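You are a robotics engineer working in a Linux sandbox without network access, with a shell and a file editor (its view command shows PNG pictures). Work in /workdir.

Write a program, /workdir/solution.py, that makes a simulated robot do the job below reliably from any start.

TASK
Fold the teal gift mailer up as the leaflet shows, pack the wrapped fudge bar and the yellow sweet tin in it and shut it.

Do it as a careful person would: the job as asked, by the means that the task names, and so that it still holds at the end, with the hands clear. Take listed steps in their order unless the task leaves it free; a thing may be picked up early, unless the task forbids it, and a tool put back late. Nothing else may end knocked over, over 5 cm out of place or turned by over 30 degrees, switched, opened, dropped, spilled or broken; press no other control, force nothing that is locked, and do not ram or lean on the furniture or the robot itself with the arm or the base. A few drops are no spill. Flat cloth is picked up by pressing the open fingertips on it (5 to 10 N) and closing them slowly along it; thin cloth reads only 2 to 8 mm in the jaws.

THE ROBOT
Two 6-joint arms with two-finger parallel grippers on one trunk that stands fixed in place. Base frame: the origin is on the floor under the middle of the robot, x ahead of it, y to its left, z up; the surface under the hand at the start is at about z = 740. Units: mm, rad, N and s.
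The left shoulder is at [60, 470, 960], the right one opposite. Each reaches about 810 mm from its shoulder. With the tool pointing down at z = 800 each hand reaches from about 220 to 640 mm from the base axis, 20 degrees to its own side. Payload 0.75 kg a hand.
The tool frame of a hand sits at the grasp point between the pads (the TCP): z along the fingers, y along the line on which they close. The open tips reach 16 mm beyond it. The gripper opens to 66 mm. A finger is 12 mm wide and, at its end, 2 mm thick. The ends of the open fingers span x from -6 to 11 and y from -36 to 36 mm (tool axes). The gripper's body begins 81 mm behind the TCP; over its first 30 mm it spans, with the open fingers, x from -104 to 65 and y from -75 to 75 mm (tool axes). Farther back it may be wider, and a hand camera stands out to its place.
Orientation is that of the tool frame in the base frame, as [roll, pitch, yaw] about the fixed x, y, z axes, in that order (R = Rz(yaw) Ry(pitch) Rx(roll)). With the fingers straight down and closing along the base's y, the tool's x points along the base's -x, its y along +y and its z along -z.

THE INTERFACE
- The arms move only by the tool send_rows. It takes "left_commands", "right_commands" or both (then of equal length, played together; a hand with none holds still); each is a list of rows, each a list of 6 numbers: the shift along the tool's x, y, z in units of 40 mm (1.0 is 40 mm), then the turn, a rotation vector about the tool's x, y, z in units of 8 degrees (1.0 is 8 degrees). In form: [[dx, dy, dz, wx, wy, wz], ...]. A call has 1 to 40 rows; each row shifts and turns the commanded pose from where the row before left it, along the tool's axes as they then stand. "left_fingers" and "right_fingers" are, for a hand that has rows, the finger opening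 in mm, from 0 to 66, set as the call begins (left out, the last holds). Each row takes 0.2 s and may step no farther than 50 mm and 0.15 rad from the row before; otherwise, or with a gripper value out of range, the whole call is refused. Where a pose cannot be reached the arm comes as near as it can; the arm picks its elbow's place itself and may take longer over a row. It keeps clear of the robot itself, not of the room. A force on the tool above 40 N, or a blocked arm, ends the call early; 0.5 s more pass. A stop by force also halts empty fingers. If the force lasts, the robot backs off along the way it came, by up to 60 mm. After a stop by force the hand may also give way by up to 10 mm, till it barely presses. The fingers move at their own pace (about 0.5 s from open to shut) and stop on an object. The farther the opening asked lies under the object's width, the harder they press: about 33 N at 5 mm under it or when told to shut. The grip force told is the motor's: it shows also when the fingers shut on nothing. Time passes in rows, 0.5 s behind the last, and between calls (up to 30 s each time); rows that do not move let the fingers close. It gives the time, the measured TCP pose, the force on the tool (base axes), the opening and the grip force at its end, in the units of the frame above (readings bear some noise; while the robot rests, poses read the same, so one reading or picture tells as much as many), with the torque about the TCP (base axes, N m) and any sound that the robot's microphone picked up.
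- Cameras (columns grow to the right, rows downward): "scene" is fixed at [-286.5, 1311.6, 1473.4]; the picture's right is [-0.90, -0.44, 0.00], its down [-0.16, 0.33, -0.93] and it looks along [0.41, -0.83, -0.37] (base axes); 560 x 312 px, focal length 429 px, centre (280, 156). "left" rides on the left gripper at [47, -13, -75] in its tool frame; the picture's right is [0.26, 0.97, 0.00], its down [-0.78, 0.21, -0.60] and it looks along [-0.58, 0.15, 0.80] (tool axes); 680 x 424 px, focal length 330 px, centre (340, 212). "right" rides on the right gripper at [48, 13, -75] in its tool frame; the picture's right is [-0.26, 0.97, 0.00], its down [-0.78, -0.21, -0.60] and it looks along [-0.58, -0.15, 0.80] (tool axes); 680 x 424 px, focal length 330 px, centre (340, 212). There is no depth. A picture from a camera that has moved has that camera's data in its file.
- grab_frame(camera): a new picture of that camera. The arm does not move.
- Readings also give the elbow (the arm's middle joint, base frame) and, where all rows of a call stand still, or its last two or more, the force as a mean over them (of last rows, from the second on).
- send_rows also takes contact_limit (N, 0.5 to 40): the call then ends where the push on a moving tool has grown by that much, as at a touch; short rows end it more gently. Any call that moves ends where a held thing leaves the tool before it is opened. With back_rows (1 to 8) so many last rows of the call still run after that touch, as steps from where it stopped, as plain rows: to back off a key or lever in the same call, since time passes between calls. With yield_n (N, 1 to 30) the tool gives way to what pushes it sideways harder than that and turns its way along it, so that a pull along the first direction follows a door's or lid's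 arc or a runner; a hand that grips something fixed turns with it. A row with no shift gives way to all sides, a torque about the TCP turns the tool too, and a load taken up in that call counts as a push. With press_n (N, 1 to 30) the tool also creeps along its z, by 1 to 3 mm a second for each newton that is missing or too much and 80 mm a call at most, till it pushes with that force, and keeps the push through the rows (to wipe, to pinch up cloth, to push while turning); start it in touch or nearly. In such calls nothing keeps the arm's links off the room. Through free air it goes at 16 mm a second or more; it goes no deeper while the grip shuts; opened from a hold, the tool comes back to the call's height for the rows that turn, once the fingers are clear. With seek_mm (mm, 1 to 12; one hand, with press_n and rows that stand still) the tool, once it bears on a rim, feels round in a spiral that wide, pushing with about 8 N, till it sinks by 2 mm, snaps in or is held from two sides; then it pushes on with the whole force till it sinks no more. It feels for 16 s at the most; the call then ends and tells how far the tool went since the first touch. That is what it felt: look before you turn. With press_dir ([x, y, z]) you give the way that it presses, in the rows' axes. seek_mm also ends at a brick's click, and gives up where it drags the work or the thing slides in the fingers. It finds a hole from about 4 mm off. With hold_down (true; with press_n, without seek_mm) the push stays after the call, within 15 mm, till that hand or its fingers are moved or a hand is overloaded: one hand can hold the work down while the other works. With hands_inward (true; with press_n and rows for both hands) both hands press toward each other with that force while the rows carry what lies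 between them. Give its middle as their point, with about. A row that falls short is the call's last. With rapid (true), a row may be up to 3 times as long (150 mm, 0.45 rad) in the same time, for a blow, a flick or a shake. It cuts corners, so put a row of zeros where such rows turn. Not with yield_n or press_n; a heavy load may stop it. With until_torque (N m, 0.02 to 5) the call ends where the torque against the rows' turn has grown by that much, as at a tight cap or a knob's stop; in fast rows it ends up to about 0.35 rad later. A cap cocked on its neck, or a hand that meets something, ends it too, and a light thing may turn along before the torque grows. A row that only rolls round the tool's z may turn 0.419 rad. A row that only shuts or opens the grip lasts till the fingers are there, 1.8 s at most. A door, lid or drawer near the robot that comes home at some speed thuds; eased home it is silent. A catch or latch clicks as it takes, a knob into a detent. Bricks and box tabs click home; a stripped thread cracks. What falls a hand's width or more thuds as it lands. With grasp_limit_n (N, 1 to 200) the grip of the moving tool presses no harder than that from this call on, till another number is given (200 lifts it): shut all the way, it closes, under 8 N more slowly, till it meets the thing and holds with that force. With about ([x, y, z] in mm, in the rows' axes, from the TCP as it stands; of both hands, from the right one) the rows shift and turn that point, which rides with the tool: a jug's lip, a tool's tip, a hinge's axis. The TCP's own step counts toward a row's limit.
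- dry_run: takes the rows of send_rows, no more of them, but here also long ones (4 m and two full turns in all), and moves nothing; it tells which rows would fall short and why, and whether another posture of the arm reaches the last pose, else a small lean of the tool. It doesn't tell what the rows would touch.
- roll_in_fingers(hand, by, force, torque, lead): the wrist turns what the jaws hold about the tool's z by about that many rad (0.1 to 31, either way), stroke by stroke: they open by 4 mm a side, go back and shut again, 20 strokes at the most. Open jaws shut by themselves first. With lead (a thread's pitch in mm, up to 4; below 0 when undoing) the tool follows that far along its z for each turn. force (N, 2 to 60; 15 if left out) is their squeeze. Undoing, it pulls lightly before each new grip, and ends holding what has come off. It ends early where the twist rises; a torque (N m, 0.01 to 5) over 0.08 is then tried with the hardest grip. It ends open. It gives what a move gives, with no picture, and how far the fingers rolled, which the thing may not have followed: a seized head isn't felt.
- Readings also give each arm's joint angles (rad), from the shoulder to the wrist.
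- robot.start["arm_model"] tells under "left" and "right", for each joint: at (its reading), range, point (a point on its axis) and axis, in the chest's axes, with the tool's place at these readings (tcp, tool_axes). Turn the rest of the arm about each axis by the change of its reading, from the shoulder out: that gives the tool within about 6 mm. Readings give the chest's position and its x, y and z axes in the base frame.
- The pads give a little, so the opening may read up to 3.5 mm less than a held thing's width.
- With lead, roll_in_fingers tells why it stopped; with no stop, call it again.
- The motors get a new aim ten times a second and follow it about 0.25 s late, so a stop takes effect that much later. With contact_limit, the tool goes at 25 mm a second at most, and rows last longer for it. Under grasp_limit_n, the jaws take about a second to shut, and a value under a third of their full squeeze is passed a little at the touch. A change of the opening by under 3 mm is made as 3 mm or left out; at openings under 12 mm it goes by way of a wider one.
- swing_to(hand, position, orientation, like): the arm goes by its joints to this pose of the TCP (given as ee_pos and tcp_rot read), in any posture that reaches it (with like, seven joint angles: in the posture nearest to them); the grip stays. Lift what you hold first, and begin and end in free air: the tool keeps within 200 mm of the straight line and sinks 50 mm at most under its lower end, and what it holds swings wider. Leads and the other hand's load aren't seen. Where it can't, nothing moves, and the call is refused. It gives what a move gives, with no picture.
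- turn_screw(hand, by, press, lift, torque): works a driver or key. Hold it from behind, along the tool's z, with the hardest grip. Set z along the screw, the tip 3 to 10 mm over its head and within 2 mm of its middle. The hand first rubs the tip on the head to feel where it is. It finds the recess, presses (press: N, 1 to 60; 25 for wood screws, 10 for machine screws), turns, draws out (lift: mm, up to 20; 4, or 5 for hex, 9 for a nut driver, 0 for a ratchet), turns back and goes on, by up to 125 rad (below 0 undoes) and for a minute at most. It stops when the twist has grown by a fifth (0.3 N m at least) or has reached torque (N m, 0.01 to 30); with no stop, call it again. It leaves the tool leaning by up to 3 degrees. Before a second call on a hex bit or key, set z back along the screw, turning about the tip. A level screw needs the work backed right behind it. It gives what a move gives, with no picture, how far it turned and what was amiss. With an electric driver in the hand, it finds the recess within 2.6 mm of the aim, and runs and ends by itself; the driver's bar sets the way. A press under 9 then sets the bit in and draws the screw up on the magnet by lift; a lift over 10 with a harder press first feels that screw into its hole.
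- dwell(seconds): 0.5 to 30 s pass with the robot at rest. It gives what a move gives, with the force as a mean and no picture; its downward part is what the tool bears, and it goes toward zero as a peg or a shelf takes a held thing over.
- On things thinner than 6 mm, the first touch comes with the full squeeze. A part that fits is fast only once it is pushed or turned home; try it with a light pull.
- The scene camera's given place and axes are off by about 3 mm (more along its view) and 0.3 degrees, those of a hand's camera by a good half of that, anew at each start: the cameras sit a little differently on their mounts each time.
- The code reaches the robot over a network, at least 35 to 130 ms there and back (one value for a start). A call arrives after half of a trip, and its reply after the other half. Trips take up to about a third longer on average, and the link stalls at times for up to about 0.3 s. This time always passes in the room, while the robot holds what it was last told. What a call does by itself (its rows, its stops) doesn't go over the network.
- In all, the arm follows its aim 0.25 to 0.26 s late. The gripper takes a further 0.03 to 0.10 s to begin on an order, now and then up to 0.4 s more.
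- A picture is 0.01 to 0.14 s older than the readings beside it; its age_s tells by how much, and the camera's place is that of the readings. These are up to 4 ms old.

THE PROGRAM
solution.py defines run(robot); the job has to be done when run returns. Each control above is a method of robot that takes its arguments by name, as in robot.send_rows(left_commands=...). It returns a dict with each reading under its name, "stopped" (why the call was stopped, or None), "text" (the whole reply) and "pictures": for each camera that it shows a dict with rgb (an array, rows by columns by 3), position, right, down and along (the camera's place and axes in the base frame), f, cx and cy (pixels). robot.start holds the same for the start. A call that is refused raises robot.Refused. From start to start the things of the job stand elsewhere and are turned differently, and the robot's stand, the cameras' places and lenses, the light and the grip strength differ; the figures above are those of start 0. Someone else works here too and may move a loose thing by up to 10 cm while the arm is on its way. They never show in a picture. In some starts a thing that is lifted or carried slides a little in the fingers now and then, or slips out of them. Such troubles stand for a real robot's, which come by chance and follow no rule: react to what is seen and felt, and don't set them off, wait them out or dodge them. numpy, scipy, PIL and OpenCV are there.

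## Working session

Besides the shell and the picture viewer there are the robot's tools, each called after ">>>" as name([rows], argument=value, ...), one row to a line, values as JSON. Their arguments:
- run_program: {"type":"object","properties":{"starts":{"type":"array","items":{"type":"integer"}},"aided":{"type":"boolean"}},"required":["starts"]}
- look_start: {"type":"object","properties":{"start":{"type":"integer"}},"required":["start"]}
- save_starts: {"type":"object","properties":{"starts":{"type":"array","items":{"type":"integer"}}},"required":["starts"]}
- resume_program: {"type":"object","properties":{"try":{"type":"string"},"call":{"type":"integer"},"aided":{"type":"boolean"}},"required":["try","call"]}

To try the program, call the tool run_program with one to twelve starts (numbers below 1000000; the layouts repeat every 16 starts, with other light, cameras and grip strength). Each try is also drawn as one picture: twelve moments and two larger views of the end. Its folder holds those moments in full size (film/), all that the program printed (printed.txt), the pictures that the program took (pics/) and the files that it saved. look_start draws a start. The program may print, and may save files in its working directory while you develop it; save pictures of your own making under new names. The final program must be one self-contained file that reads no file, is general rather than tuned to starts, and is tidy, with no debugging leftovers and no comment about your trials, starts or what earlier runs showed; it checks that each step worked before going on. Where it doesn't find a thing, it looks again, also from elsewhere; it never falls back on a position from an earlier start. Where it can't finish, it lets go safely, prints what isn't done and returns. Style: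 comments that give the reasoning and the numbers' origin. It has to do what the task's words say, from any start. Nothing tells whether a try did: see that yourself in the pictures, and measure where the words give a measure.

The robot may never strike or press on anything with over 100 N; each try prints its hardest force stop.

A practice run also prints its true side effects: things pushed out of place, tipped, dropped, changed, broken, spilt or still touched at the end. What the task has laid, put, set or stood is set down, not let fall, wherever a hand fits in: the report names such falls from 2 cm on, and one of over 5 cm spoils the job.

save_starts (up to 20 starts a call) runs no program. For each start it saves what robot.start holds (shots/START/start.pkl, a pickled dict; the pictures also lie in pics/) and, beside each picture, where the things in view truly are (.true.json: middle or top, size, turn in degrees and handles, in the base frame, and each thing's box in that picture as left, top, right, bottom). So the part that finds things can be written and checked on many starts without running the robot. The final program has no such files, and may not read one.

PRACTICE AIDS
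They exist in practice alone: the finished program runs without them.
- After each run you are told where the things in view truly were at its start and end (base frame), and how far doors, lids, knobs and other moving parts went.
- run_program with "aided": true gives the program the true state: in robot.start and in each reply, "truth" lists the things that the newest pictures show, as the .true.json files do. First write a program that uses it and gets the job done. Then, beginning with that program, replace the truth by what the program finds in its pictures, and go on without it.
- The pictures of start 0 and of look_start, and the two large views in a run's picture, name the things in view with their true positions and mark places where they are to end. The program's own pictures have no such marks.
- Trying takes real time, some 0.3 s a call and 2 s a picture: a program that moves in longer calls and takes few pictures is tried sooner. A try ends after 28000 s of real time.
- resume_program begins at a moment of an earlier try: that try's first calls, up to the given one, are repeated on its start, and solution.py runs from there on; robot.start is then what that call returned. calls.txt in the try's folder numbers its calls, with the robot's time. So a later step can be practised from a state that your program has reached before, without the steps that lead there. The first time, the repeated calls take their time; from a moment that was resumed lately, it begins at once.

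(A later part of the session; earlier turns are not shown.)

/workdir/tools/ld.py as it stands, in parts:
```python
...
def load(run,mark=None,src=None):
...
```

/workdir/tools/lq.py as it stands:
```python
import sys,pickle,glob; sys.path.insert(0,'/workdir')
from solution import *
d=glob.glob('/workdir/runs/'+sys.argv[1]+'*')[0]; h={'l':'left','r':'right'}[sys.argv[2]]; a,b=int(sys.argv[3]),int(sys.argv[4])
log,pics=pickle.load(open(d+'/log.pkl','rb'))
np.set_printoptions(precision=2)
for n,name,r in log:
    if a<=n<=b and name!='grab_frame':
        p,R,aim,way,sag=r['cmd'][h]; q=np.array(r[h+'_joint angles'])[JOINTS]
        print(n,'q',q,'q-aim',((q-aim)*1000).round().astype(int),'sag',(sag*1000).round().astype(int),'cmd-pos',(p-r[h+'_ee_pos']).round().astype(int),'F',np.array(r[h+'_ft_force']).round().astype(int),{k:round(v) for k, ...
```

>>> run_program(starts=[0,3,8,10,13,15], aided=true)

```text
start 0: the program ran to its end; ended at 281 s after 143 calls; force stops 1, the hardest at 40 N; side effects: giftbox front is still touched; picture: runs/051_start0/film.png
truly, at the start (base frame, mm): teal gift mailer middle [428.0, -168.0, 741.0], turned -125.0 degrees; wrapped fudge bar middle [351.0, 206.0, 749.0], turned 28.0 degrees; teal gift mailer inside top [431.0, -170.0, 743.0], turned -125.0 degrees; yellow sweet tin middle [446.0, 108.0, 749.0], turned 41.0 degrees; teal gift mailer right outer wall middle [359.0, -265.0, 741.0], turned to -0.0 degrees (shut 90.0, open 0.0); teal gift mailer right front ear middle [298.0, -209.0, 741.0], turned to -0.0 degrees (shut 90.0, open 0.0); teal gift mailer front wall middle [359.0, -120.0, 741.0], turned to 0.0 degrees (shut 90.0, open 0.0); teal gift mailer right wall top middle [339.0,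 -293.0, 741.0], turned to 0.0 degrees (shut 90.0, open 0.0); teal gift mailer right back ear middle [432.0, -304.0, 741.0], turned to 0.0 degrees (shut 90.0, open 0.0); teal gift mailer right inner wall middle [320.0, -320.0, 741.0], turned to 0.0 degrees (shut 90.0, open 0.0); teal gift mailer back wall middle [496.0, -217.0, 741.0], turned to -0.0 degrees (shut 90.0, open 0.0); teal gift mailer left front ear middle [423.0, -32.0, 741.0], turned to -0.0 degrees (shut 90.0, open 0.0); teal gift mailer left outer wall middle [497.0, -71.0, 741.0], turned to -0.0 degrees (shut 90.0, open 0.0); teal gift mailer right lid wing middle [506.0, -346.0, 741.0], turned to 0.0 degrees (shut 90.0, open 0.0); teal gift mailer lid middle [564.0, -264.0, 741.0], turned to -0.0 degrees (shut 90.0, open 0.0); teal gift mailer left back ear middle [558.0, -127.0, 741.0], turned to 0.0 degrees (shut 90.0, open 0.0)
truly, at the end (base frame, mm): teal gift mailer middle [472.0, -46.0, 741.0], turned -9.0 degrees; wrapped fudge bar middle [300.0, 327.0, 749.0], turned 0.0 degrees; teal gift mailer inside top [472.0, -43.0, 743.0], turned -9.0 degrees; yellow sweet tin middle [298.0, 256.0, 749.0], turned 0.0 degrees; teal gift mailer front wall middle [458.0, -129.0, 741.0], turned to -0.0 degrees (shut 90.0, open 0.0); teal gift mailer right front ear middle [565.0, -146.0, 742.0], turned to 1.3 degrees (shut 90.0, open 0.0); teal gift mailer left front ear middle [351.0, -110.0, 742.0], turned to 0.3 degrees (shut 90.0, open 0.0); teal gift mailer right outer wall middle [589.0, -66.0, 742.0], turned to 0.0 degrees (shut 90.0, open 0.0); teal gift mailer back wall middle [484.0, 28.0, 763.0], turned to 45.2 degrees (shut 90.0, open 0.0); teal gift mailer left outer wall middle [354.0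, -27.0, 743.0], turned to 2.1 degrees (shut 90.0, open 0.0); teal gift mailer right wall top middle [622.0, -71.0, 742.0], turned to 0.5 degrees (shut 90.0, open 0.0); teal gift mailer right back ear middle [591.0, 9.0, 762.0], turned to -0.1 degrees (shut 90.0, open 0.0); teal gift mailer left back ear middle [377.0, 44.0, 762.0], turned to 0.0 degrees (shut 90.0, open 0.0); teal gift mailer right inner wall middle [655.0, -77.0, 742.0], turned to 0.3 degrees (shut 90.0, open 0.0); teal gift mailer left inner wall middle [288.0, -16.0, 742.0], turned to 1.8 degrees (shut 90.0, open 0.0); teal gift mailer lid middle [493.0, 86.0, 821.0], turned to -1.1 degrees (shut 90.0, open 0.0)
truly, parts that move: teal gift mailer right outer wall turns from 90 (shut) to 0 (open) degrees: -0 at the start, -0 to 1.8 on the way, 0 at the end; teal gift mailer right front ear turns from 90 (shut) to 0 (open) degrees: -0 at the start, -0.1 to 1.8 on the way, 1.3 at the end; teal gift mailer front wall turns from 90 (shut) to 0 (open) degrees: 0 at the start, -0.1 to 0.1 on the way, -0 at the end; teal gift mailer right wall top turns from 90 (shut) to 0 (open) degrees: 0 at the start, -0.5 to 0.5 on the way, 0.5 at the end; teal gift mailer right back ear turns from 90 (shut) to 0 (open) degrees: 0 at the start, -0.1 to 0.1 on the way, -0.1 at the end; teal gift mailer right inner wall turns from 90 (shut) to 0 (open) degrees: 0 at the start, 0 to 0.6 on the way, 0.3 at the end; teal gift mailer back wall turns from 90 (shut) to 0 (open) degrees: -0 at the start, -0 to 102.2 on the way, 45.2 at the end; teal gift mailer left front ear turns from 90 (shut) to 0 (open) degrees: -0 at the start, -0 to 0.3 on the way, 0.3 at the end
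FAILED the right hand cannot reach [461. -90. 797.] [('until', 1718), ('<lambda>', 1804), ('curl', 1321), ('move', 329), ('rows', 243)]

start 3: the program ran to its end; ended at 259 s after 125 calls; force stops 0; side effects: giftbox is still touched; giftbox front is still touched; picture: runs/051_start3/film.png
truly, at the start (base frame, mm): teal gift mailer middle [379.0, -180.0, 741.0], turned -81.0 degrees; wrapped fudge bar middle [359.0, 131.0, 749.0], turned -33.0 degrees; teal gift mailer inside top [382.0, -179.0, 743.0], turned -81.0 degrees; yellow sweet tin middle [540.0, 78.0, 749.0], turned 23.0 degrees; teal gift mailer left inner wall middle [349.0, 4.0, 741.0], turned to 0.0 degrees (shut 90.0, open 0.0); teal gift mailer left wall top middle [354.0, -29.0, 741.0], turned to 0.0 degrees (shut 90.0, open 0.0); teal gift mailer front wall middle [296.0, -193.0, 741.0], turned to 0.0 degrees (shut 90.0, open 0.0); teal gift mailer back wall middle [462.0, -167.0, 741.0], turned to -0.0 degrees (shut 90.0, open 0.0); teal gift mailer left outer wall middle [360.0, -63.0, 741.0], turned to -0.0 degrees (shut 90.0, open 0.0); teal gift mailer left back ear middle [443.0, -60.0, 741.0], turned to 0.0 degrees (shut 90.0, open 0.0); teal gift mailer right outer wall middle [397.0, -298.0, 741.0], turned to -0.0 degrees (shut 90.0, open 0.0); teal gift mailer right front ear middle [314.0, -300.0, 741.0], turned to -0.0 degrees (shut 90.0, open 0.0); teal gift mailer right back ear middle [477.0, -274.0, 741.0], turned to 0.0 degrees (shut 90.0, open 0.0); teal gift mailer left front ear middle [280.0, -86.0, 741.0], turned to -0.0 degrees (shut 90.0, open 0.0); teal gift mailer right wall top middle [403.0, -331.0, 741.0], turned to 0.0 degrees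 (shut 90.0, open 0.0); teal gift mailer left lid wing middle [527.0, -56.0, 741.0], turned to 0.0 degrees (shut 90.0, open 0.0)
truly, at the end (base frame, mm): teal gift mailer middle [421.0, -26.0, 741.0], turned -19.0 degrees; wrapped fudge bar middle [289.0, 328.0, 749.0], turned 1.0 degrees; teal gift mailer inside top [422.0, -22.0, 743.0], turned -19.0 degrees; yellow sweet tin middle [290.0, 266.0, 749.0], turned 1.0 degrees; teal gift mailer front wall middle [393.0, -105.0, 742.0], turned to 1.1 degrees (shut 90.0, open 0.0); teal gift mailer right front ear middle [496.0, -140.0, 742.0], turned to 0.0 degrees (shut 90.0, open 0.0); teal gift mailer left front ear middle [291.0, -68.0, 742.0], turned to 0.2 degrees (shut 90.0, open 0.0); teal gift mailer right outer wall middle [533.0, -66.0, 742.0], turned to 0.1 degrees (shut 90.0, open 0.0); teal gift mailer left outer wall middle [309.0, 14.0, 742.0], turned to 0.0 degrees (shut 90.0, open 0.0); teal gift mailer back wall middle [445.0, 41.0, 767.0], turned to 54.9 degrees (shut 90.0, open 0.0); teal gift mailer right wall top middle [565.0, -77.0, 742.0], turned to -0.0 degrees (shut 90.0, open 0.0); teal gift mailer left wall top middle [277.0, 25.0, 742.0], turned to 0.1 degrees (shut 90.0, open 0.0); teal gift mailer right back ear middle [547.0, 4.0, 765.0], turned to 0.1 degrees (shut 90.0, open 0.0); teal gift mailer left back ear middle [342.0, 76.0, 765.0], turned to 0.0 degrees (shut 90.0, open 0.0); teal gift mailer right inner wall middle [597.0, -88.0, 742.0], turned to 0.0 degrees (shut 90.0, open 0.0); teal gift mailer left inner wall middle [246.0, 36.0, 742.0], turned to 0.0 degrees (shut 90.0, open 0.0)
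truly, parts that move: teal gift mailer left inner wall turns from 90 (shut) to 0 (open) degrees: 0 at the start, 0 to 0 on the way, 0 at the end; teal gift mailer left wall top turns from 90 (shut) to 0 (open) degrees: 0 at the start, 0 to 0.1 on the way, 0.1 at the end; teal gift mailer front wall turns from 90 (shut) to 0 (open) degrees: 0 at the start, 0 to 1.1 on the way, 1.1 at the end; teal gift mailer back wall turns from 90 (shut) to 0 (open) degrees: -0 at the start, -0 to 102.8 on the way, 54.9 at the end; teal gift mailer left outer wall turns from 90 (shut) to 0 (open) degrees: -0 at the start, -0 to -0 on the way, 0 at the end; teal gift mailer left back ear turns from 90 (shut) to 0 (open) degrees: 0 at the start, 0 to 0.1 on the way, 0 at the end; teal gift mailer right outer wall turns from 90 (shut) to 0 (open) degrees: -0 at the start, -0 to 0.1 on the way, 0.1 at the end; teal gift mailer right front ear turns from 90 (shut) to 0 (open) degrees: -0 at the start, -0.1 to 0.3 on the way, 0 at the end
FAILED the right hand cannot reach [ 398. -101.  740.] [('until', 1718), ('<lambda>', 1804), ('curl', 1321), ('move', 329), ('rows', 243)]

start 8: the program ran to its end; ended at 108 s after 55 calls; force stops 0; side effects: none; picture: runs/051_start8/film.png
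truly, at the start (base frame, mm): teal gift mailer middle [327.0, -101.0, 741.0], turned -84.0 degrees; wrapped fudge bar middle [305.0, 221.0, 749.0], turned -18.0 degrees; teal gift mailer inside top [331.0, -100.0, 743.0], turned -84.0 degrees; yellow sweet tin middle [497.0, 180.0, 749.0], turned -5.0 degrees; teal gift mailer left inner wall middle [309.0, 84.0, 741.0], turned to 0.0 degrees (shut 90.0, open 0.0); teal gift mailer left wall top middle [312.0, 51.0, 741.0], turned to 0.0 degrees (shut 90.0, open 0.0); teal gift mailer left outer wall middle [315.0, 18.0, 741.0], turned to -0.0 degrees (shut 90.0, open 0.0); teal gift mailer left back ear middle [399.0, 16.0, 741.0], turned to 0.0 degrees (shut 90.0, open 0.0); teal gift mailer right outer wall middle [339.0, -219.0, 741.0], turned to -0.0 degrees (shut 90.0, open 0.0); teal gift mailer right front ear middle [256.0, -217.0, 741.0], turned to -0.0 degrees (shut 90.0, open 0.0); teal gift mailer front wall middle [244.0, -109.0, 741.0], turned to 0.0 degrees (shut 90.0, open 0.0); teal gift mailer right wall top middle [343.0, -253.0, 741.0], turned to 0.0 degrees (shut 90.0, open 0.0); teal gift mailer right back ear middle [420.0, -200.0, 741.0], turned to 0.0 degrees (shut 90.0, open 0.0); teal gift mailer back wall middle [411.0, -92.0, 741.0], turned to -0.0 degrees (shut 90.0, open 0.0); teal gift mailer left lid wing middle [483.0, 15.0, 741.0], turned to 0.0 degrees (shut 90.0, open 0.0); teal gift mailer right inner wall middle [346.0, -286.0, 741.0], turned to 0.0 degrees (shut 90.0, open 0.0)
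truly, at the end (base frame, mm): teal gift mailer middle [327.0, -101.0, 741.0], turned -84.0 degrees; wrapped fudge bar middle [305.0, 221.0, 749.0], turned -18.0 degrees; yellow sweet tin middle [497.0, 180.0, 749.0], turned -5.0 degrees; teal gift mailer left inner wall middle [309.0, 84.0, 741.0], turned to 0.0 degrees (shut 90.0, open 0.0); teal gift mailer left wall top middle [312.0, 51.0, 741.0], turned to 0.0 degrees (shut 90.0, open 0.0); teal gift mailer left outer wall middle [315.0, 18.0, 741.0], turned to -0.0 degrees (shut 90.0, open 0.0); teal gift mailer left back ear middle [399.0, 16.0, 741.0], turned to 0.0 degrees (shut 90.0, open 0.0); teal gift mailer left lid wing middle [483.0, 15.0, 741.0], turned to 0.0 degrees (shut 90.0, open 0.0); teal gift mailer right inner wall middle [346.0, -286.0, 741.0], turned to 0.0 degrees (shut 90.0, open 0.0); teal gift mailer right wall top middle [343.0, -253.0, 741.0], turned to 0.0 degrees (shut 90.0, open 0.0); teal gift mailer back wall middle [411.0, -92.0, 741.0], turned to -0.0 degrees (shut 90.0, open 0.0); teal gift mailer right outer wall middle [339.0, -219.0, 741.0], turned to -0.0 degrees (shut 90.0, open 0.0); teal gift mailer lid middle [493.0, -84.0, 741.0], turned to -0.0 degrees (shut 90.0, open 0.0); teal gift mailer right back ear middle [420.0, -200.0, 741.0], turned to 0.0 degrees (shut 90.0, open 0.0); leaflet middle [532.0, -599.0, 873.0], turned -78.0 degrees; teal gift mailer tuck flap middle [571.0, -76.0, 741.0], turned to -0.0 degrees (shut 90.0, open 0.0)
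truly, parts that move: teal gift mailer left inner wall turns from 90 (shut) to 0 (open) degrees: 0 at the start, 0 to 0 on the way, 0 at the end; teal gift mailer left wall top turns from 90 (shut) to 0 (open) degrees: 0 at the start, 0 to 0 on the way, 0 at the end; teal gift mailer left outer wall turns from 90 (shut) to 0 (open) degrees: -0 at the start, -0 to -0 on the way, -0 at the end; teal gift mailer left back ear turns from 90 (shut) to 0 (open) degrees: 0 at the start, 0 to 0 on the way, 0 at the end; teal gift mailer right outer wall turns from 90 (shut) to 0 (open) degrees: -0 at the start, -0 to -0 on the way, -0 at the end; teal gift mailer right front ear turns from 90 (shut) to 0 (open) degrees: -0 at the start, -0 to -0 on the way, -0 at the end; teal gift mailer front wall turns from 90 (shut) to 0 (open) degrees: 0 at the start, 0 to 0 on the way, 0 at the end; teal gift mailer right wall top turns from 90 (shut) to 0 (open) degrees: 0 at the start, 0 to 0 on the way, 0 at the end
FAILED the fudge could not be put aside [('experiment', 1981), ('job', 1829), ('<lambda>', 1800), ('clear_table', 1245), ('put_aside', 1235)]

start 10: the program ran to its end; ended at 282 s after 144 calls; force stops 0; side effects: giftbox is still touched; giftbox front is still touched; picture: runs/051_start10/film.png
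truly, at the start (base frame, mm): teal gift mailer middle [269.0, -87.0, 741.0], turned -93.0 degrees; wrapped fudge bar middle [333.0, 211.0, 749.0], turned 22.0 degrees; teal gift mailer inside top [273.0, -87.0, 743.0], turned -93.0 degrees; yellow sweet tin middle [429.0, 111.0, 749.0], turned 6.0 degrees; teal gift mailer right back ear middle [347.0, -199.0, 741.0], turned to 0.0 degrees (shut 90.0, open 0.0); teal gift mailer right outer wall middle [264.0, -206.0, 741.0], turned to -0.0 degrees (shut 90.0, open 0.0); teal gift mailer back wall middle [353.0, -91.0, 741.0], turned to -0.0 degrees (shut 90.0, open 0.0); teal gift mailer right wall top middle [262.0, -239.0, 741.0], turned to 0.0 degrees (shut 90.0, open 0.0); teal gift mailer right lid wing middle [431.0, -193.0, 741.0], turned to 0.0 degrees (shut 90.0, open 0.0); teal gift mailer right inner wall middle [261.0, -273.0, 741.0], turned to 0.0 degrees (shut 90.0, open 0.0); teal gift mailer lid middle [435.0, -94.0, 741.0], turned to -0.0 degrees (shut 90.0, open 0.0); teal gift mailer right front ear middle [182.0, -191.0, 741.0], turned to -0.0 degrees (shut 90.0, open 0.0); teal gift mailer front wall middle [185.0, -83.0, 741.0], turned to -0.0 degrees (shut 90.0, open 0.0); teal gift mailer left inner wall middle [277.0, 99.0, 741.0], turned to 0.0 degrees (shut 90.0, open 0.0); teal gift mailer left back ear middle [356.0, 18.0, 741.0], turned to 0.0 degrees (shut 90.0, open 0.0); teal gift mailer left outer wall middle [274.0, 32.0, 741.0], turned to -0.0 degrees (shut 90.0, open 0.0)
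truly, at the end (base frame, mm): teal gift mailer middle [431.0, -33.0, 741.0], turned -19.0 degrees; wrapped fudge bar middle [304.0, 322.0, 749.0], turned 0.0 degrees; teal gift mailer inside top [432.0, -30.0, 743.0], turned -19.0 degrees; yellow sweet tin middle [303.0, 252.0, 749.0], turned -1.0 degrees; teal gift mailer front wall middle [404.0, -113.0, 742.0], turned to 0.9 degrees (shut 90.0, open 0.0); teal gift mailer right front ear middle [507.0, -146.0, 742.0], turned to 0.0 degrees (shut 90.0, open 0.0); teal gift mailer left front ear middle [302.0, -77.0, 742.0], turned to 0.1 degrees (shut 90.0, open 0.0); teal gift mailer right outer wall middle [544.0, -71.0, 742.0], turned to 0.0 degrees (shut 90.0, open 0.0); teal gift mailer left outer wall middle [318.0, 4.0, 742.0], turned to 0.0 degrees (shut 90.0, open 0.0); teal gift mailer back wall middle [453.0, 34.0, 766.0], turned to 54.4 degrees (shut 90.0, open 0.0); teal gift mailer right wall top middle [576.0, -82.0, 742.0], turned to 0.0 degrees (shut 90.0, open 0.0); teal gift mailer left wall top middle [286.0, 15.0, 742.0], turned to 0.0 degrees (shut 90.0, open 0.0); teal gift mailer right back ear middle [556.0, -1.0, 765.0], turned to 0.1 degrees (shut 90.0, open 0.0); teal gift mailer left back ear middle [350.0, 68.0, 765.0], turned to 0.0 degrees (shut 90.0, open 0.0); teal gift mailer right inner wall middle [607.0, -93.0, 742.0], turned to 0.2 degrees (shut 90.0, open 0.0); teal gift mailer left inner wall middle [254.0, 26.0, 742.0], turned to 0.5 degrees (shut 90.0, open 0.0)
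truly, parts that move: teal gift mailer right back ear turns from 90 (shut) to 0 (open) degrees: 0 at the start, 0 to 0.1 on the way, 0.1 at the end; teal gift mailer right outer wall turns from 90 (shut) to 0 (open) degrees: -0 at the start, -0 to 0.1 on the way, 0 at the end; teal gift mailer back wall turns from 90 (shut) to 0 (open) degrees: -0 at the start, -0 to 102.2 on the way, 54.4 at the end; teal gift mailer right wall top turns from 90 (shut) to 0 (open) degrees: 0 at the start, 0 to 0 on the way, 0 at the end; teal gift mailer right lid wing turns from 90 (shut) to 0 (open) degrees: 0 at the start, 0 to 0.1 on the way, 0.1 at the end; teal gift mailer right inner wall turns from 90 (shut) to 0 (open) degrees: 0 at the start, 0 to 0.2 on the way, 0.2 at the end; teal gift mailer lid turns from 90 (shut) to 0 (open) degrees: -0 at the start, -0.1 to 11.6 on the way, 1 at the end; teal gift mailer right front ear turns from 90 (shut) to 0 (open) degrees: -0 at the start, -0.1 to 0.2 on the way, 0 at the end
FAILED the right hand cannot reach [ 399. -100.  740.] [('until', 1718), ('<lambda>', 1804), ('curl', 1321), ('move', 329), ('rows', 243)]

start 13: the program ran to its end; ended at 112 s after 55 calls; force stops 0; side effects: none; picture: runs/051_start13/film.png
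truly, at the start (base frame, mm): teal gift mailer middle [327.0, -157.0, 741.0], turned -77.0 degrees; wrapped fudge bar middle [303.0, 149.0, 749.0], turned 3.0 degrees; teal gift mailer inside top [331.0, -156.0, 743.0], turned -77.0 degrees; yellow sweet tin middle [497.0, 104.0, 749.0], turned 19.0 degrees; teal gift mailer left inner wall middle [285.0, 24.0, 741.0], turned to 0.0 degrees (shut 90.0, open 0.0); teal gift mailer left wall top middle [293.0, -8.0, 741.0], turned to 0.0 degrees (shut 90.0, open 0.0); teal gift mailer left back ear middle [383.0, -33.0, 741.0], turned to 0.0 degrees (shut 90.0, open 0.0); teal gift mailer left outer wall middle [300.0, -41.0, 741.0], turned to -0.0 degrees (shut 90.0, open 0.0); teal gift mailer right outer wall middle [354.0, -273.0, 741.0], turned to -0.0 degrees (shut 90.0, open 0.0); teal gift mailer right wall top middle [361.0, -306.0, 741.0], turned to 0.0 degrees (shut 90.0, open 0.0); teal gift mailer right back ear middle [432.0, -244.0, 741.0], turned to 0.0 degrees (shut 90.0, open 0.0); teal gift mailer right inner wall middle [369.0, -338.0, 741.0], turned to 0.0 degrees (shut 90.0, open 0.0); teal gift mailer left lid wing middle [467.0, -23.0, 741.0], turned to 0.0 degrees (shut 90.0, open 0.0); teal gift mailer right front ear middle [271.0, -281.0, 741.0], turned to -0.0 degrees (shut 90.0, open 0.0); teal gift mailer back wall middle [409.0, -138.0, 741.0], turned to -0.0 degrees (shut 90.0, open 0.0); teal gift mailer left front ear middle [222.0, -70.0, 741.0], turned to -0.0 degrees (shut 90.0, open 0.0)
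truly, at the end (base frame, mm): teal gift mailer middle [327.0, -157.0, 741.0], turned -77.0 degrees; wrapped fudge bar middle [303.0, 149.0, 749.0], turned 3.0 degrees; teal gift mailer inside top [331.0, -156.0, 743.0], turned -77.0 degrees; yellow sweet tin middle [497.0, 104.0, 749.0], turned 19.0 degrees; teal gift mailer left inner wall middle [285.0, 24.0, 741.0], turned to 0.0 degrees (shut 90.0, open 0.0); teal gift mailer left wall top middle [293.0, -8.0, 741.0], turned to 0.0 degrees (shut 90.0, open 0.0); teal gift mailer left outer wall middle [300.0, -41.0, 741.0], turned to -0.0 degrees (shut 90.0, open 0.0); teal gift mailer left back ear middle [383.0, -33.0, 741.0], turned to 0.0 degrees (shut 90.0, open 0.0); teal gift mailer left front ear middle [222.0, -70.0, 741.0], turned to -0.0 degrees (shut 90.0, open 0.0); teal gift mailer left lid wing middle [467.0, -23.0, 741.0], turned to 0.0 degrees (shut 90.0, open 0.0); teal gift mailer right inner wall middle [369.0, -338.0, 741.0], turned to 0.0 degrees (shut 90.0, open 0.0); teal gift mailer right wall top middle [361.0, -306.0, 741.0], turned to 0.0 degrees (shut 90.0, open 0.0); teal gift mailer right front ear middle [271.0, -281.0, 741.0], turned to -0.0 degrees (shut 90.0, open 0.0); teal gift mailer back wall middle [409.0, -138.0, 741.0], turned to -0.0 degrees (shut 90.0, open 0.0); teal gift mailer right outer wall middle [354.0, -273.0, 741.0], turned to -0.0 degrees (shut 90.0, open 0.0); teal gift mailer lid middle [489.0, -120.0, 741.0], turned to -0.0 degrees (shut 90.0, open 0.0)
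truly, parts that move: teal gift mailer left inner wall turns from 90 (shut) to 0 (open) degrees: 0 at the start, 0 to 0 on the way, 0 at the end; teal gift mailer left wall top turns from 90 (shut) to 0 (open) degrees: 0 at the start, 0 to 0 on the way, 0 at the end; teal gift mailer left back ear turns from 90 (shut) to 0 (open) degrees: 0 at the start, 0 to 0 on the way, 0 at the end; teal gift mailer left outer wall turns from 90 (shut) to 0 (open) degrees: -0 at the start, -0 to -0 on the way, -0 at the end; teal gift mailer right outer wall turns from 90 (shut) to 0 (open) degrees: -0 at the start, -0 to -0 on the way, -0 at the end; teal gift mailer right wall top turns from 90 (shut) to 0 (open) degrees: 0 at the start, 0 to 0 on the way, 0 at the end; teal gift mailer right back ear turns from 90 (shut) to 0 (open) degrees: 0 at the start, 0 to 0 on the way, 0 at the end; teal gift mailer right inner wall turns from 90 (shut) to 0 (open) degrees: 0 at the start, 0 to 0 on the way, 0 at the end
FAILED the fudge could not be put aside [('experiment', 1981), ('job', 1829), ('<lambda>', 1800), ('clear_table', 1245), ('put_aside', 1235)]

start 15: the program ran to its end; ended at 129 s after 68 calls; force stops 0; side effects: none; picture: runs/051_start15/film.png
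truly, at the start (base frame, mm): teal gift mailer middle [388.0, -135.0, 741.0], turned -111.0 degrees; wrapped fudge bar middle [275.0, 212.0, 749.0], turned -3.0 degrees; teal gift mailer inside top [391.0, -137.0, 743.0], turned -111.0 degrees; yellow sweet tin middle [561.0, 72.0, 749.0], turned -17.0 degrees; teal gift mailer right outer wall middle [344.0, -246.0, 741.0], turned to -0.0 degrees (shut 90.0, open 0.0); teal gift mailer right back ear middle [425.0, -266.0, 741.0], turned to 0.0 degrees (shut 90.0, open 0.0); teal gift mailer right wall top middle [332.0, -278.0, 741.0], turned to 0.0 degrees (shut 90.0, open 0.0); teal gift mailer left front ear middle [350.0, -4.0, 741.0], turned to -0.0 degrees (shut 90.0, open 0.0); teal gift mailer back wall middle [466.0, -166.0, 741.0], turned to -0.0 degrees (shut 90.0, open 0.0); teal gift mailer right inner wall middle [320.0, -309.0, 741.0], turned to 0.0 degrees (shut 90.0, open 0.0); teal gift mailer left inner wall middle [455.0, 38.0, 741.0], turned to 0.0 degrees (shut 90.0, open 0.0); teal gift mailer left wall top middle [443.0, 7.0, 741.0], turned to 0.0 degrees (shut 90.0, open 0.0); teal gift mailer right lid wing middle [507.0, -289.0, 741.0], turned to 0.0 degrees (shut 90.0, open 0.0); teal gift mailer front wall middle [310.0, -105.0, 741.0], turned to 0.0 degrees (shut 90.0, open 0.0); teal gift mailer left outer wall middle [431.0, -25.0, 741.0], turned to -0.0 degrees (shut 90.0, open 0.0); teal gift mailer lid middle [543.0, -196.0, 741.0], turned to -0.0 degrees (shut 90.0, open 0.0)
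truly, at the end (base frame, mm): teal gift mailer middle [388.0, -135.0, 741.0], turned -111.0 degrees; wrapped fudge bar middle [295.0, 323.0, 749.0], turned -3.0 degrees; teal gift mailer inside top [391.0, -137.0, 743.0], turned -111.0 degrees; yellow sweet tin middle [561.0, 72.0, 749.0], turned -17.0 degrees; teal gift mailer left inner wall middle [455.0, 38.0, 741.0], turned to 0.0 degrees (shut 90.0, open 0.0); teal gift mailer left back ear middle [504.0, -64.0, 741.0], turned to 0.0 degrees (shut 90.0, open 0.0); teal gift mailer left outer wall middle [431.0, -25.0, 741.0], turned to -0.0 degrees (shut 90.0, open 0.0); teal gift mailer left lid wing middle [579.0, -104.0, 741.0], turned to 0.0 degrees (shut 90.0, open 0.0); teal gift mailer left front ear middle [350.0, -4.0, 741.0], turned to -0.0 degrees (shut 90.0, open 0.0); teal gift mailer back wall middle [466.0, -166.0, 741.0], turned to -0.0 degrees (shut 90.0, open 0.0); teal gift mailer lid middle [543.0, -196.0, 741.0], turned to -0.0 degrees (shut 90.0, open 0.0); teal gift mailer right inner wall middle [320.0, -309.0, 741.0], turned to 0.0 degrees (shut 90.0, open 0.0); teal gift mailer right wall top middle [332.0, -278.0, 741.0], turned to 0.0 degrees (shut 90.0, open 0.0); teal gift mailer front wall middle [310.0, -105.0, 741.0], turned to 0.0 degrees (shut 90.0, open 0.0); teal gift mailer tuck flap middle [616.0, -225.0, 741.0], turned to -0.0 degrees (shut 90.0, open 0.0); teal gift mailer right outer wall middle [344.0, -246.0, 741.0], turned to -0.0 degrees (shut 90.0, open 0.0)
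truly, parts that move: teal gift mailer right outer wall turns from 90 (shut) to 0 (open) degrees: -0 at the start, -0 to -0 on the way, -0 at the end; teal gift mailer right back ear turns from 90 (shut) to 0 (open) degrees: 0 at the start, 0 to 0 on the way, 0 at the end; teal gift mailer right wall top turns from 90 (shut) to 0 (open) degrees: 0 at the start, 0 to 0 on the way, 0 at the end; teal gift mailer left front ear turns from 90 (shut) to 0 (open) degrees: -0 at the start, -0 to -0 on the way, -0 at the end; teal gift mailer back wall turns from 90 (shut) to 0 (open) degrees: -0 at the start, -0 to -0 on the way, -0 at the end; teal gift mailer right inner wall turns from 90 (shut) to 0 (open) degrees: 0 at the start, 0 to 0 on the way, 0 at the end; teal gift mailer left inner wall turns from 90 (shut) to 0 (open) degrees: 0 at the start, 0 to 0 on the way, 0 at the end; teal gift mailer left wall top turns from 90 (shut) to 0 (open) degrees: 0 at the start, 0 to 0 on the way, 0 at the end
FAILED a hand was held up on its way [('<lambda>', 1800), ('clear_table', 1245), ('put_aside', 1225), ('pick', 1206), ('place', 364)]
```

```bash
cd /workdir; for s in 0 3 8 13 15; do echo "=== $s"; grep -a -v "^mark" runs/051_start$s/log.txt | cut -c1-170 | tail -32; done
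```

```text
=== 0
51 spot tin [443. 107.] 40 [-1.6  1. ] -1
53 spot tin [444. 108.] 40 [-0.6  1.9] 0
55 picked tin 45.4 |  | 428,-168,-35
62 seen 1 0.000 x 424(-0) y -171(-1) yaw -36(+0)
67 slid r[34  1  4] e[13  3  7] |  | 425,-76,-36
70 seen 1 0.000 x 420(-1) y -78(-0) yaw -37(-0)
77 slid l[  7 150   3] e[16 -6  7] r[   2 -152    5] e[ 4 -3  6] |  | 462,-20,8
81 seen 1 0.000 x 457(-0) y -22(-0) yaw 9(+0)
88 slid l[ 89 108   6] e[  2 -12   9] r[ -90 -111    5] e[ 1 -3  7] |  | 438,-20,63
92 seen 1 0.000 x 433(-1) y -22(+1) yaw 63(-0)
99 slid l[ 94 106   6] e[  7 -14   9] r[ -88 -114    5] e[ 3 -6  7] |  | 431,-24,73
103 seen 1 0.000 x 427(-1) y -26(+0) yaw 73(-0)
== bending the tuck flap
110 down l[238   3   0] e[ -7 -16  26] |  | 430,-29,73
112 curled 61.0 55.4 l[234   2  17] e[ -1 -15  28] | TF 37 | 430,-29,73
114 free l[236   0  71] e[1 1 0] | TF 14 | 430,-32,73
116 seen 1 0.000 x 424(-3) y -34(+0) yaw 73(+0) TF 14(-0)
== raising the back wall
125 under l[224   4  38] e[ 0 -2 -1] r[16 -1  3] e[17 -8 30] | BW 2 LID 2 TF 15 | 430,-32,73
126 (15, 188, 10, 60) l[221   5  76] e[ 1 -1 -1] | BW 9 LID 7 | 430,-32,73
127 (30, 190, 10, 58) l[206   4 119] e[ 4 -1 -4] | BW 19 LID 11 | 430,-32,73
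128 (50, 192, 10, 55) l[166   2 170] e[ 6 -3 -5] | BW 38 TF 17 | 430,-33,73
129 (75, 194, 10, 50) l[ 91  -1 213] e[ 6 -5  0] | BW 63 | 430,-33,73
130 (100, 195, 10, 45) l[  5  -2 218] e[ 6 -6  1] | BW 88 | 430,-33,73
131 (112, 195, 10, 45) l[-35  -2 208] e[ 6 -6  2] | BW 101 | 430,-33,73
133 off l[223  -2 181] e[ 3 -7 -1] r[16 -1  3] e[17 -8 29] | BW 55 LID 1 | 430,-33,73
    136 heard: thud
137 seen 1 0.063 x 462(-6) y -51(-21) yaw 79(-1) BW 2(-42) LID -2(-0) lO -0(+5) lT 1(+7)
== bending the front wall
142 down r[-73  -3   4] e[ 17 -15  32] | BW 45 lO 2 lT -6 lI 2 rFE 1 | 471,-47,81
   STOP 143 stopped in row 4 (right hand): the force on the tool passed its limit at 40 N (the readings are from after the stop); the commanded pose is now the me
FAILED the right hand cannot reach [461. -90. 797.] [('until', 1718), ('<lambda>', 1804), ('curl', 1321), ('move', 329), ('rows', 243)]
=== 3
40 spot fudge [366. 127.] -34 [-2.4 -1. ] 0
42 spot tin [543.  73.] 24 [-5.9  0.2] 1
42 spot fudge [365. 128.] -34 [-2.8  0.3] 0
45 picked fudge 36.2 |  | 379,-180,9
51 spot tin [546.  74.] 23 [-2.2  1.5] 1
53 spot tin [545.  74.] 22 [-3.5  0.6] 0
56 picked tin 45.3 |  | 379,-180,9
63 seen 1 0.000 x 384(+0) y -185(-1) yaw 8(+0)
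67 slid r[32 -1  6] e[ 8 -5  8] |  | 405,-69,7
70 seen 1 0.000 x 412(-0) y -72(-0) yaw 7(+0)
77 slid l[ 89 110   4] e[  1 -10   8] r[ -87 -110    6] e[ 3 -2  8] |  | 431,-17,60
81 seen 1 0.000 x 439(-1) y -22(-1) yaw 60(+0)
87 slid l[ 90 112   4] e[ 3 -8  7] r[ -89 -112    6] e[ 2 -5  8] |  | 423,-20,70
91 seen 1 0.000 x 429(-1) y -25(-1) yaw 70(+0)
== bending the tuck flap
96 down l[239   3  -2] e[ -5 -15  25] |  | 422,-24,71
98 curled 60.1 52.9 l[236   2  14] e[  2 -16  27] | TF 34 | 422,-24,71
100 free l[231   1  68] e[-1  0 -1] | TF 12 | 421,-26,70
102 seen 1 0.000 x 424(-4) y -29(+1) yaw 70(-0) TF 12(+0)
== raising the back wall
108 under l[224   3  38] e[-1 -1 -1] r[17  1  4] e[19 -6 31] | BW 3 LID 2 TF 14 | 421,-26,70
109 (15, 188, 10, 60) l[219   4  75] e[-1 -1 -2] | BW 10 LID 7 | 421,-26,70
110 (30, 190, 10, 58) l[205   5 119] e[ 3  0 -4] | BW 20 LID 11 | 421,-26,70
111 (50, 192, 10, 55) l[163   2 172] e[ 3 -2 -3] | BW 40 | 421,-26,70
112 (75, 194, 10, 50) l[ 89   1 213] e[ 4 -3  0] | BW 64 | 421,-26,70
113 (100, 195, 10, 45) l[  2  -2 218] e[ 4 -5  1] | BW 89 | 421,-26,70
114 (112, 195, 10, 45) l[-37  -2 208] e[ 3 -4  2] | BW 101 | 421,-26,70
116 off l[222   3 181] e[ 2 -1 -1] r[17  1  4] e[19 -6 31] | BW 55 LID 1 | 421,-26,70
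120 seen 1 0.000 x 428(-1) y -30(+0) yaw 70(+0) BW 56(+1) LID 0(-1)
== bending the front wall
124 down r[-78  -2   2] e[13 -9 27] |  | 421,-26,70
FAILED the right hand cannot reach [ 398. -101.  740.] [('until', 1718), ('<lambda>', 1804), ('curl', 1321), ('move', 329), ('rows', 243)]
=== 8
calibration 14 [] 74
gauge [-3.3  1.4  0. ] -0.4
35 spot tin [495. 178.] -6 [0.5 0.2] -1
35 spot fudge [303. 220.] -18 [-0.2 -0.3] 1
37 spot tin [495. 178.] -5 [-0.3  0.2] 0
37 spot fudge [302. 221.] -18 [-0.9  0.2] 0
39 spot tin [494. 178.] -4 [-0.7  0.1] 1
41 spot tin [495. 178.] -4 [-0.2  0.2] 1
41 spot fudge [303. 221.] -18 [-0.6  0.2] 0
43 spot tin [494. 178.] -4 [-1.2  0.2] 1
45 spot tin [495. 178.] -5 [-0.1 -0.1] 0
45 spot fudge [303. 220.] -17 [-0.7 -0.3] 2
47 spot tin [494. 178.] -5 [-0.7 -0.2] 0
49 spot tin [495. 178.] -5 [0.1 0.1] 0
49 spot fudge [303. 220.] -17 [-0.4 -0.3] 2
51 spot tin [494. 178.] -5 [-0.9  0.1] 1
53 spot tin [495. 178.] -6 [-0.2  0.2] 0
53 spot fudge [303. 220.] -18 [-0.4 -0. ] 1
55 spot tin [494. 178.] -5 [-0.6 -0. ] 1
FAILED the fudge could not be put aside [('experiment', 1981), ('job', 1829), ('<lambda>', 1800), ('clear_table', 1245), ('put_aside', 1235)]
=== 13
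calibration 14 [] 56
gauge [4.3 1.5 0. ] 0.5
35 spot tin [501. 111.] 20 [1.  1.7] 1
35 spot fudge [306. 155.] 5 [-0.2  1.8] 1
37 spot tin [501. 111.] 20 [0.5 1.2] 0
37 spot fudge [305. 154.] 2 [-1.   1.2] -1
39 spot tin [501. 111.] 20 [0.4 1.1] 1
41 spot tin [501. 111.] 20 [0.5 1.6] 0
41 spot fudge [305. 155.] 3 [-0.6  1.7] 0
43 spot tin [501. 110.] 20 [0.7 1. ] 1
45 spot tin [501. 111.] 20 [0.4 1.3] 0
45 spot fudge [305. 154.] 4 [-0.7  1.3] 0
47 spot tin [501. 111.] 21 [0.4 1.2] 1
49 spot tin [501. 111.] 20 [0.2 1.3] 0
49 spot fudge [305. 155.] 3 [-0.7  1.6] 0
51 spot tin [500. 111.] 21 [-0.   1.2] 2
53 spot tin [501. 111.] 20 [0.3 1.5] 1
53 spot fudge [305. 155.] 3 [-0.8  1.8] 0
55 spot tin [501. 111.] 20 [0.6 1.2] 1
FAILED the fudge could not be put aside [('experiment', 1981), ('job', 1829), ('<lambda>', 1800), ('clear_table', 1245), ('put_aside', 1235)]
=== 15
calibration 14 [] 85
gauge [-0.6 -3.3  0. ] 0.5
36 spot fudge [274. 211.] -3 [ 1.4 -0.1] 0
38 spot tin [561.  74.] -17 [1.4 0.6] -1
40 spot fudge [274. 211.] -1 [1.5 0.2] 2
42 spot fudge [275. 211.] 0 [ 3. -0.] 3
47 picked fudge 36.3 |  | 388,-135,-21
53 spot tin [562.  73.] -17 [ 2.2 -0.4] 0
55 spot none
57 spot tin [563.  73.] -16 [ 3.  -0.9] 0
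59 spot none
61 spot tin [563.  73.] -17 [ 3.2 -1.1] 0
63 spot none
65 spot tin [564.  72.] -17 [ 3.9 -1.6] 0
67 spot tin [570.  71.] -14 [ 9.9 -2.5] 2
   STOP 68 stopped in row 8 (left hand): the arm was blocked; the commanded pose is now the measured one
FAILED a hand was held up on its way [('<lambda>', 1800), ('clear_table', 1245), ('put_aside', 1225), ('pick', 1206), ('place', 364)]
```

```bash
cd /workdir && ls runs/051_start8 runs/051_start8/pics | head -60; cat tools/mont.py; cat tools/ld.py; cat runs/051_start0/calls.txt | sed -n 130,145p | cut -c1-200
```

```text
runs/051_start8:
calls.txt
film
film.png
log.pkl
log.txt
pics
printed.txt
sights.pkl
solution.py
states.pkl

runs/051_start8/pics:
000_left.json
000_left.png
000_right.json
000_right.png
000_scene.json
000_scene.png
003_right.json
003_right.png
006_right.json
006_right.png
008_right.json
008_right.png
011_right.json
011_right.png
013_right.json
013_right.png
016_right.json
016_right.png
018_right.json
018_right.png
021_right.json
021_right.png
025_left.json
025_left.png
028_left.json
028_left.png
030_left.json
030_left.png
033_left.json
033_left.png
035_left.json
035_left.png
038_left.json
038_left.png
041_left.json
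041_left.png
045_left.json
045_left.png
047_left.json
047_left.png
050_left.json
050_left.png
052_left.json
052_left.png
055_left.json
055_left.png
057_left.json
import sys
from PIL import Image, ImageDraw
# mont.py out cols scale [rot] files...
out=sys.argv[1]; cols=int(sys.argv[2]); sc=float(sys.argv[3]); fs=sys.argv[4:]
ims=[]
for f in fs:
    im=Image.open(f).convert('RGB')
    if ('_left' in f or '_right' in f) and 'film' not in f: im=im.rotate(180)
    im=im.resize((int(im.width*sc),int(im.height*sc)),Image.LANCZOS)
    ImageDraw.Draw(im).text((3,3),f.split('/')[-1],fill=(255,0,0))
    ims.append(im)
w=max(i.width for i in ims);h=max(i.height for i in ims)
M=Image.new('RGB',(w*cols,h*((len(ims)+cols-1)//cols)))
for i,im in enumerate(ims): M.paste(im,((i%cols)*w,(i//cols)*h))
M.save(out)
import sys,pickle,glob,base64,os; sys.path.insert(0,'/workdir'); sys.path.insert(0,'/workdir/tools')
from solution import *
def load(run,mark=None,src=None):
    d=glob.glob('/workdir/runs/'+run+'*')[0]; log,pics=pickle.load(open(d+'/log.pkl','rb'))
    rig=extra=None
    if mark:
        st=pickle.load(open(glob.glob('/workdir/runs/'+(src or run)+'*')[0]+'/states.pkl','rb'))[mark]
        class Rb: start={}; Refused=None
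        rig,extra=restore(Rb,unplain(st))
    return rig,extra,log,pics
130 247.2 s send_rows
131 248.6 s send_rows
132 259.1 s dwell
133 262.5 s send_rows
134 264.3 s send_rows
135 266.9 s send_rows
136 271.1 s send_rows
137 271.1 s grab_frame
138 274.2 s send_rows
139 275.8 s send_rows
140 276.6 s send_rows
141 277.3 s send_rows
142 280.1 s send_rows
143 281.4 s send_rows
```

```bash
cd /workdir && ls runs/051_start8/pics/*.png | tail -3; ls runs/051_start13/pics/*.png | tail -2;  ls runs/051_start15/pics/*.png | tail -4; ls runs/051_start0/pics/*.png | tail -2; python3 tools/mont.py /tmp/a.png 2 0.9 $(ls runs/051_start8/pics/*.png | tail -1) $(ls runs/051_start13/pics/*.png | tail -1) $(ls runs/051_start15/pics/*.png | tail -3 | sed -n '1p;3p') 
```

```text
runs/051_start8/pics/065_left.png
runs/051_start8/pics/067_left.png
runs/051_start8/pics/070_left.png
runs/051_start13/pics/067_left.png
runs/051_start13/pics/069_left.png
runs/051_start15/pics/076_left.png
runs/051_start15/pics/079_left.png
runs/051_start15/pics/081_left.png
runs/051_start15/pics/084_left.png
runs/051_start0/pics/142_left.png
runs/051_start0/pics/166_right.png
```

View /tmp/a.png

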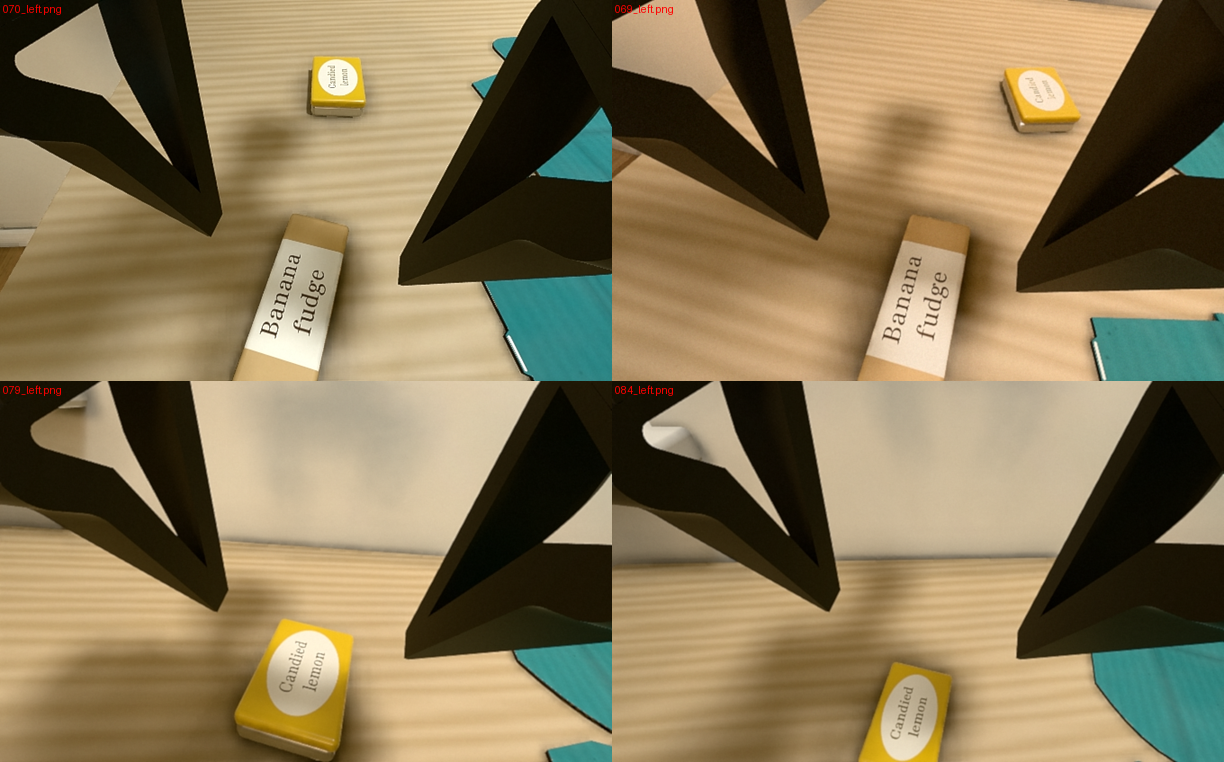

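```bash
cd /workdir && python3 tools/lq.py 051_start15 l 65 68; python3 tools/lq.py 051_start0 r 133 137 BW;  python3 tools/lq.py 051_start0 l 133 137; python3 - <<'E'
import pickle
log,_=pickle.load(open('/workdir/runs/051_start0/log.pkl','rb'))
for n,nm,r in log:
    if 133<=n<=138: print(n,nm,r.get('left_ee_pos'),r.get('right_ee_pos'),[ (t['centre'],t['yaw']) for t in r.get('truth') or [] if t['name']=='teal gift mailer'])
E
ls runs/051_start0/film; python3 tools/mont.py /tmp/a.png 2 0.9 runs/051_start0/pics/166_right.png $(ls runs/051_start0/film/* | tail -3)
```

```text
66 q [ 0.74  1.25  0.02 -0.13  1.67  0.33] q-aim [  -18   432 -1119   135   871  -193] sag [  1   8  36  -4 -28   3] cmd-pos [ -9  12 -57] F [-1  1  2] {}
68 q [ 0.71  1.25  0.05 -0.1   1.61  0.33] q-aim [ -24  193 -835  170  796 -210] sag [  1   8  36  -4 -28   3] cmd-pos [  10   -2 -122] F [-4  4 -5] {}
133 q [ 0.65  0.88  1.49  1.32  0.65 -0.48] q-aim [  0 -32 -30  19  16   3] sag [ 0 13  6  2  2 -7] cmd-pos [-16 -13 -33] F [ 0  0 19] {'BW': 55}
134 q [ 0.65  0.82  1.49  1.25  0.67 -0.4 ] q-aim [  0   8 -13 -11   3   7] sag [ 0 13  6  2  2 -7] cmd-pos [-2  2 12] F [ 8  6 -7] {'BW': 54}
135 q [ 0.65  0.82  1.5   1.25  0.67 -0.4 ] q-aim [  0   8 -11 -13   3   9] sag [ 0 13  6  2  2 -7] cmd-pos [-1  2 12] F [ 7  5 -6] {'BW': 53}
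136 q [1.   0.32 1.33 0.21 1.04 1.46] q-aim [ 2  3 -2 -4 -3 -3] sag [ 0 13  6  2  2 -7] cmd-pos [-1  1 15] F [ 1  1 -5] {'BW': 44}
133 q [ 0.25  0.5   1.58  1.12  1.1  -0.3 ] q-aim [ -5  14 -19   5  -6   4] sag [ -4  12   7 -12  -9   1] cmd-pos [-1  3 11] F [ 5 -2 -3] {}
134 q [ 0.25  0.5   1.58  1.12  1.1  -0.3 ] q-aim [ -5  14 -19   3  -4   4] sag [ -4  12   7 -12  -9   1] cmd-pos [-1  3 11] F [ 5 -2 -3] {}
135 q [ 0.79 -0.03  1.65  0.    1.49  0.84] q-aim [ -7   6  -5 -10 -19   3] sag [ -4  12   7 -12  -9   1] cmd-pos [-5  3  2] F [ 7 -5  3] {}
136 q [ 0.79 -0.04  1.66  0.    1.49  0.84] q-aim [ -5   4  -3 -11 -19   3] sag [  1   8  11 -10   5   1] cmd-pos [-5  3  3] F [ 6 -5  3] {}
133 send_rows [504.1, 192.6, 933.2] [440.9, -32.7, 754.0] [([430.0, -33.0, 741.0], -17.0)]
134 send_rows [503.9, 192.6, 933.6] [442.4, -31.6, 782.6] [([431.0, -32.0, 770.0], -17.0)]
135 send_rows [311.2, 217.6, 1047.5] [441.5, -31.5, 782.7] [([431.0, -32.0, 770.0], -17.0)]
136 send_rows [310.7, 217.9, 1047.3] [318.7, 3.1, 1030.1] [([469.0, -34.0, 782.0], -11.0)]
137 grab_frame None None [([469.0, -34.0, 782.0], -11.0)]
138 send_rows [310.3, 218.2, 1047.5] [461.8, -108.5, 823.1] [([468.0, -48.0, 766.0], -10.0)]
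00_0s.png
01_27s.png
02_48s.png
03_66s.png
04_84s.png
05_104s.png
06_128s.png
07_155s.png
08_183s.png
09_206s.png
10_243s.png
11_281s.png
```

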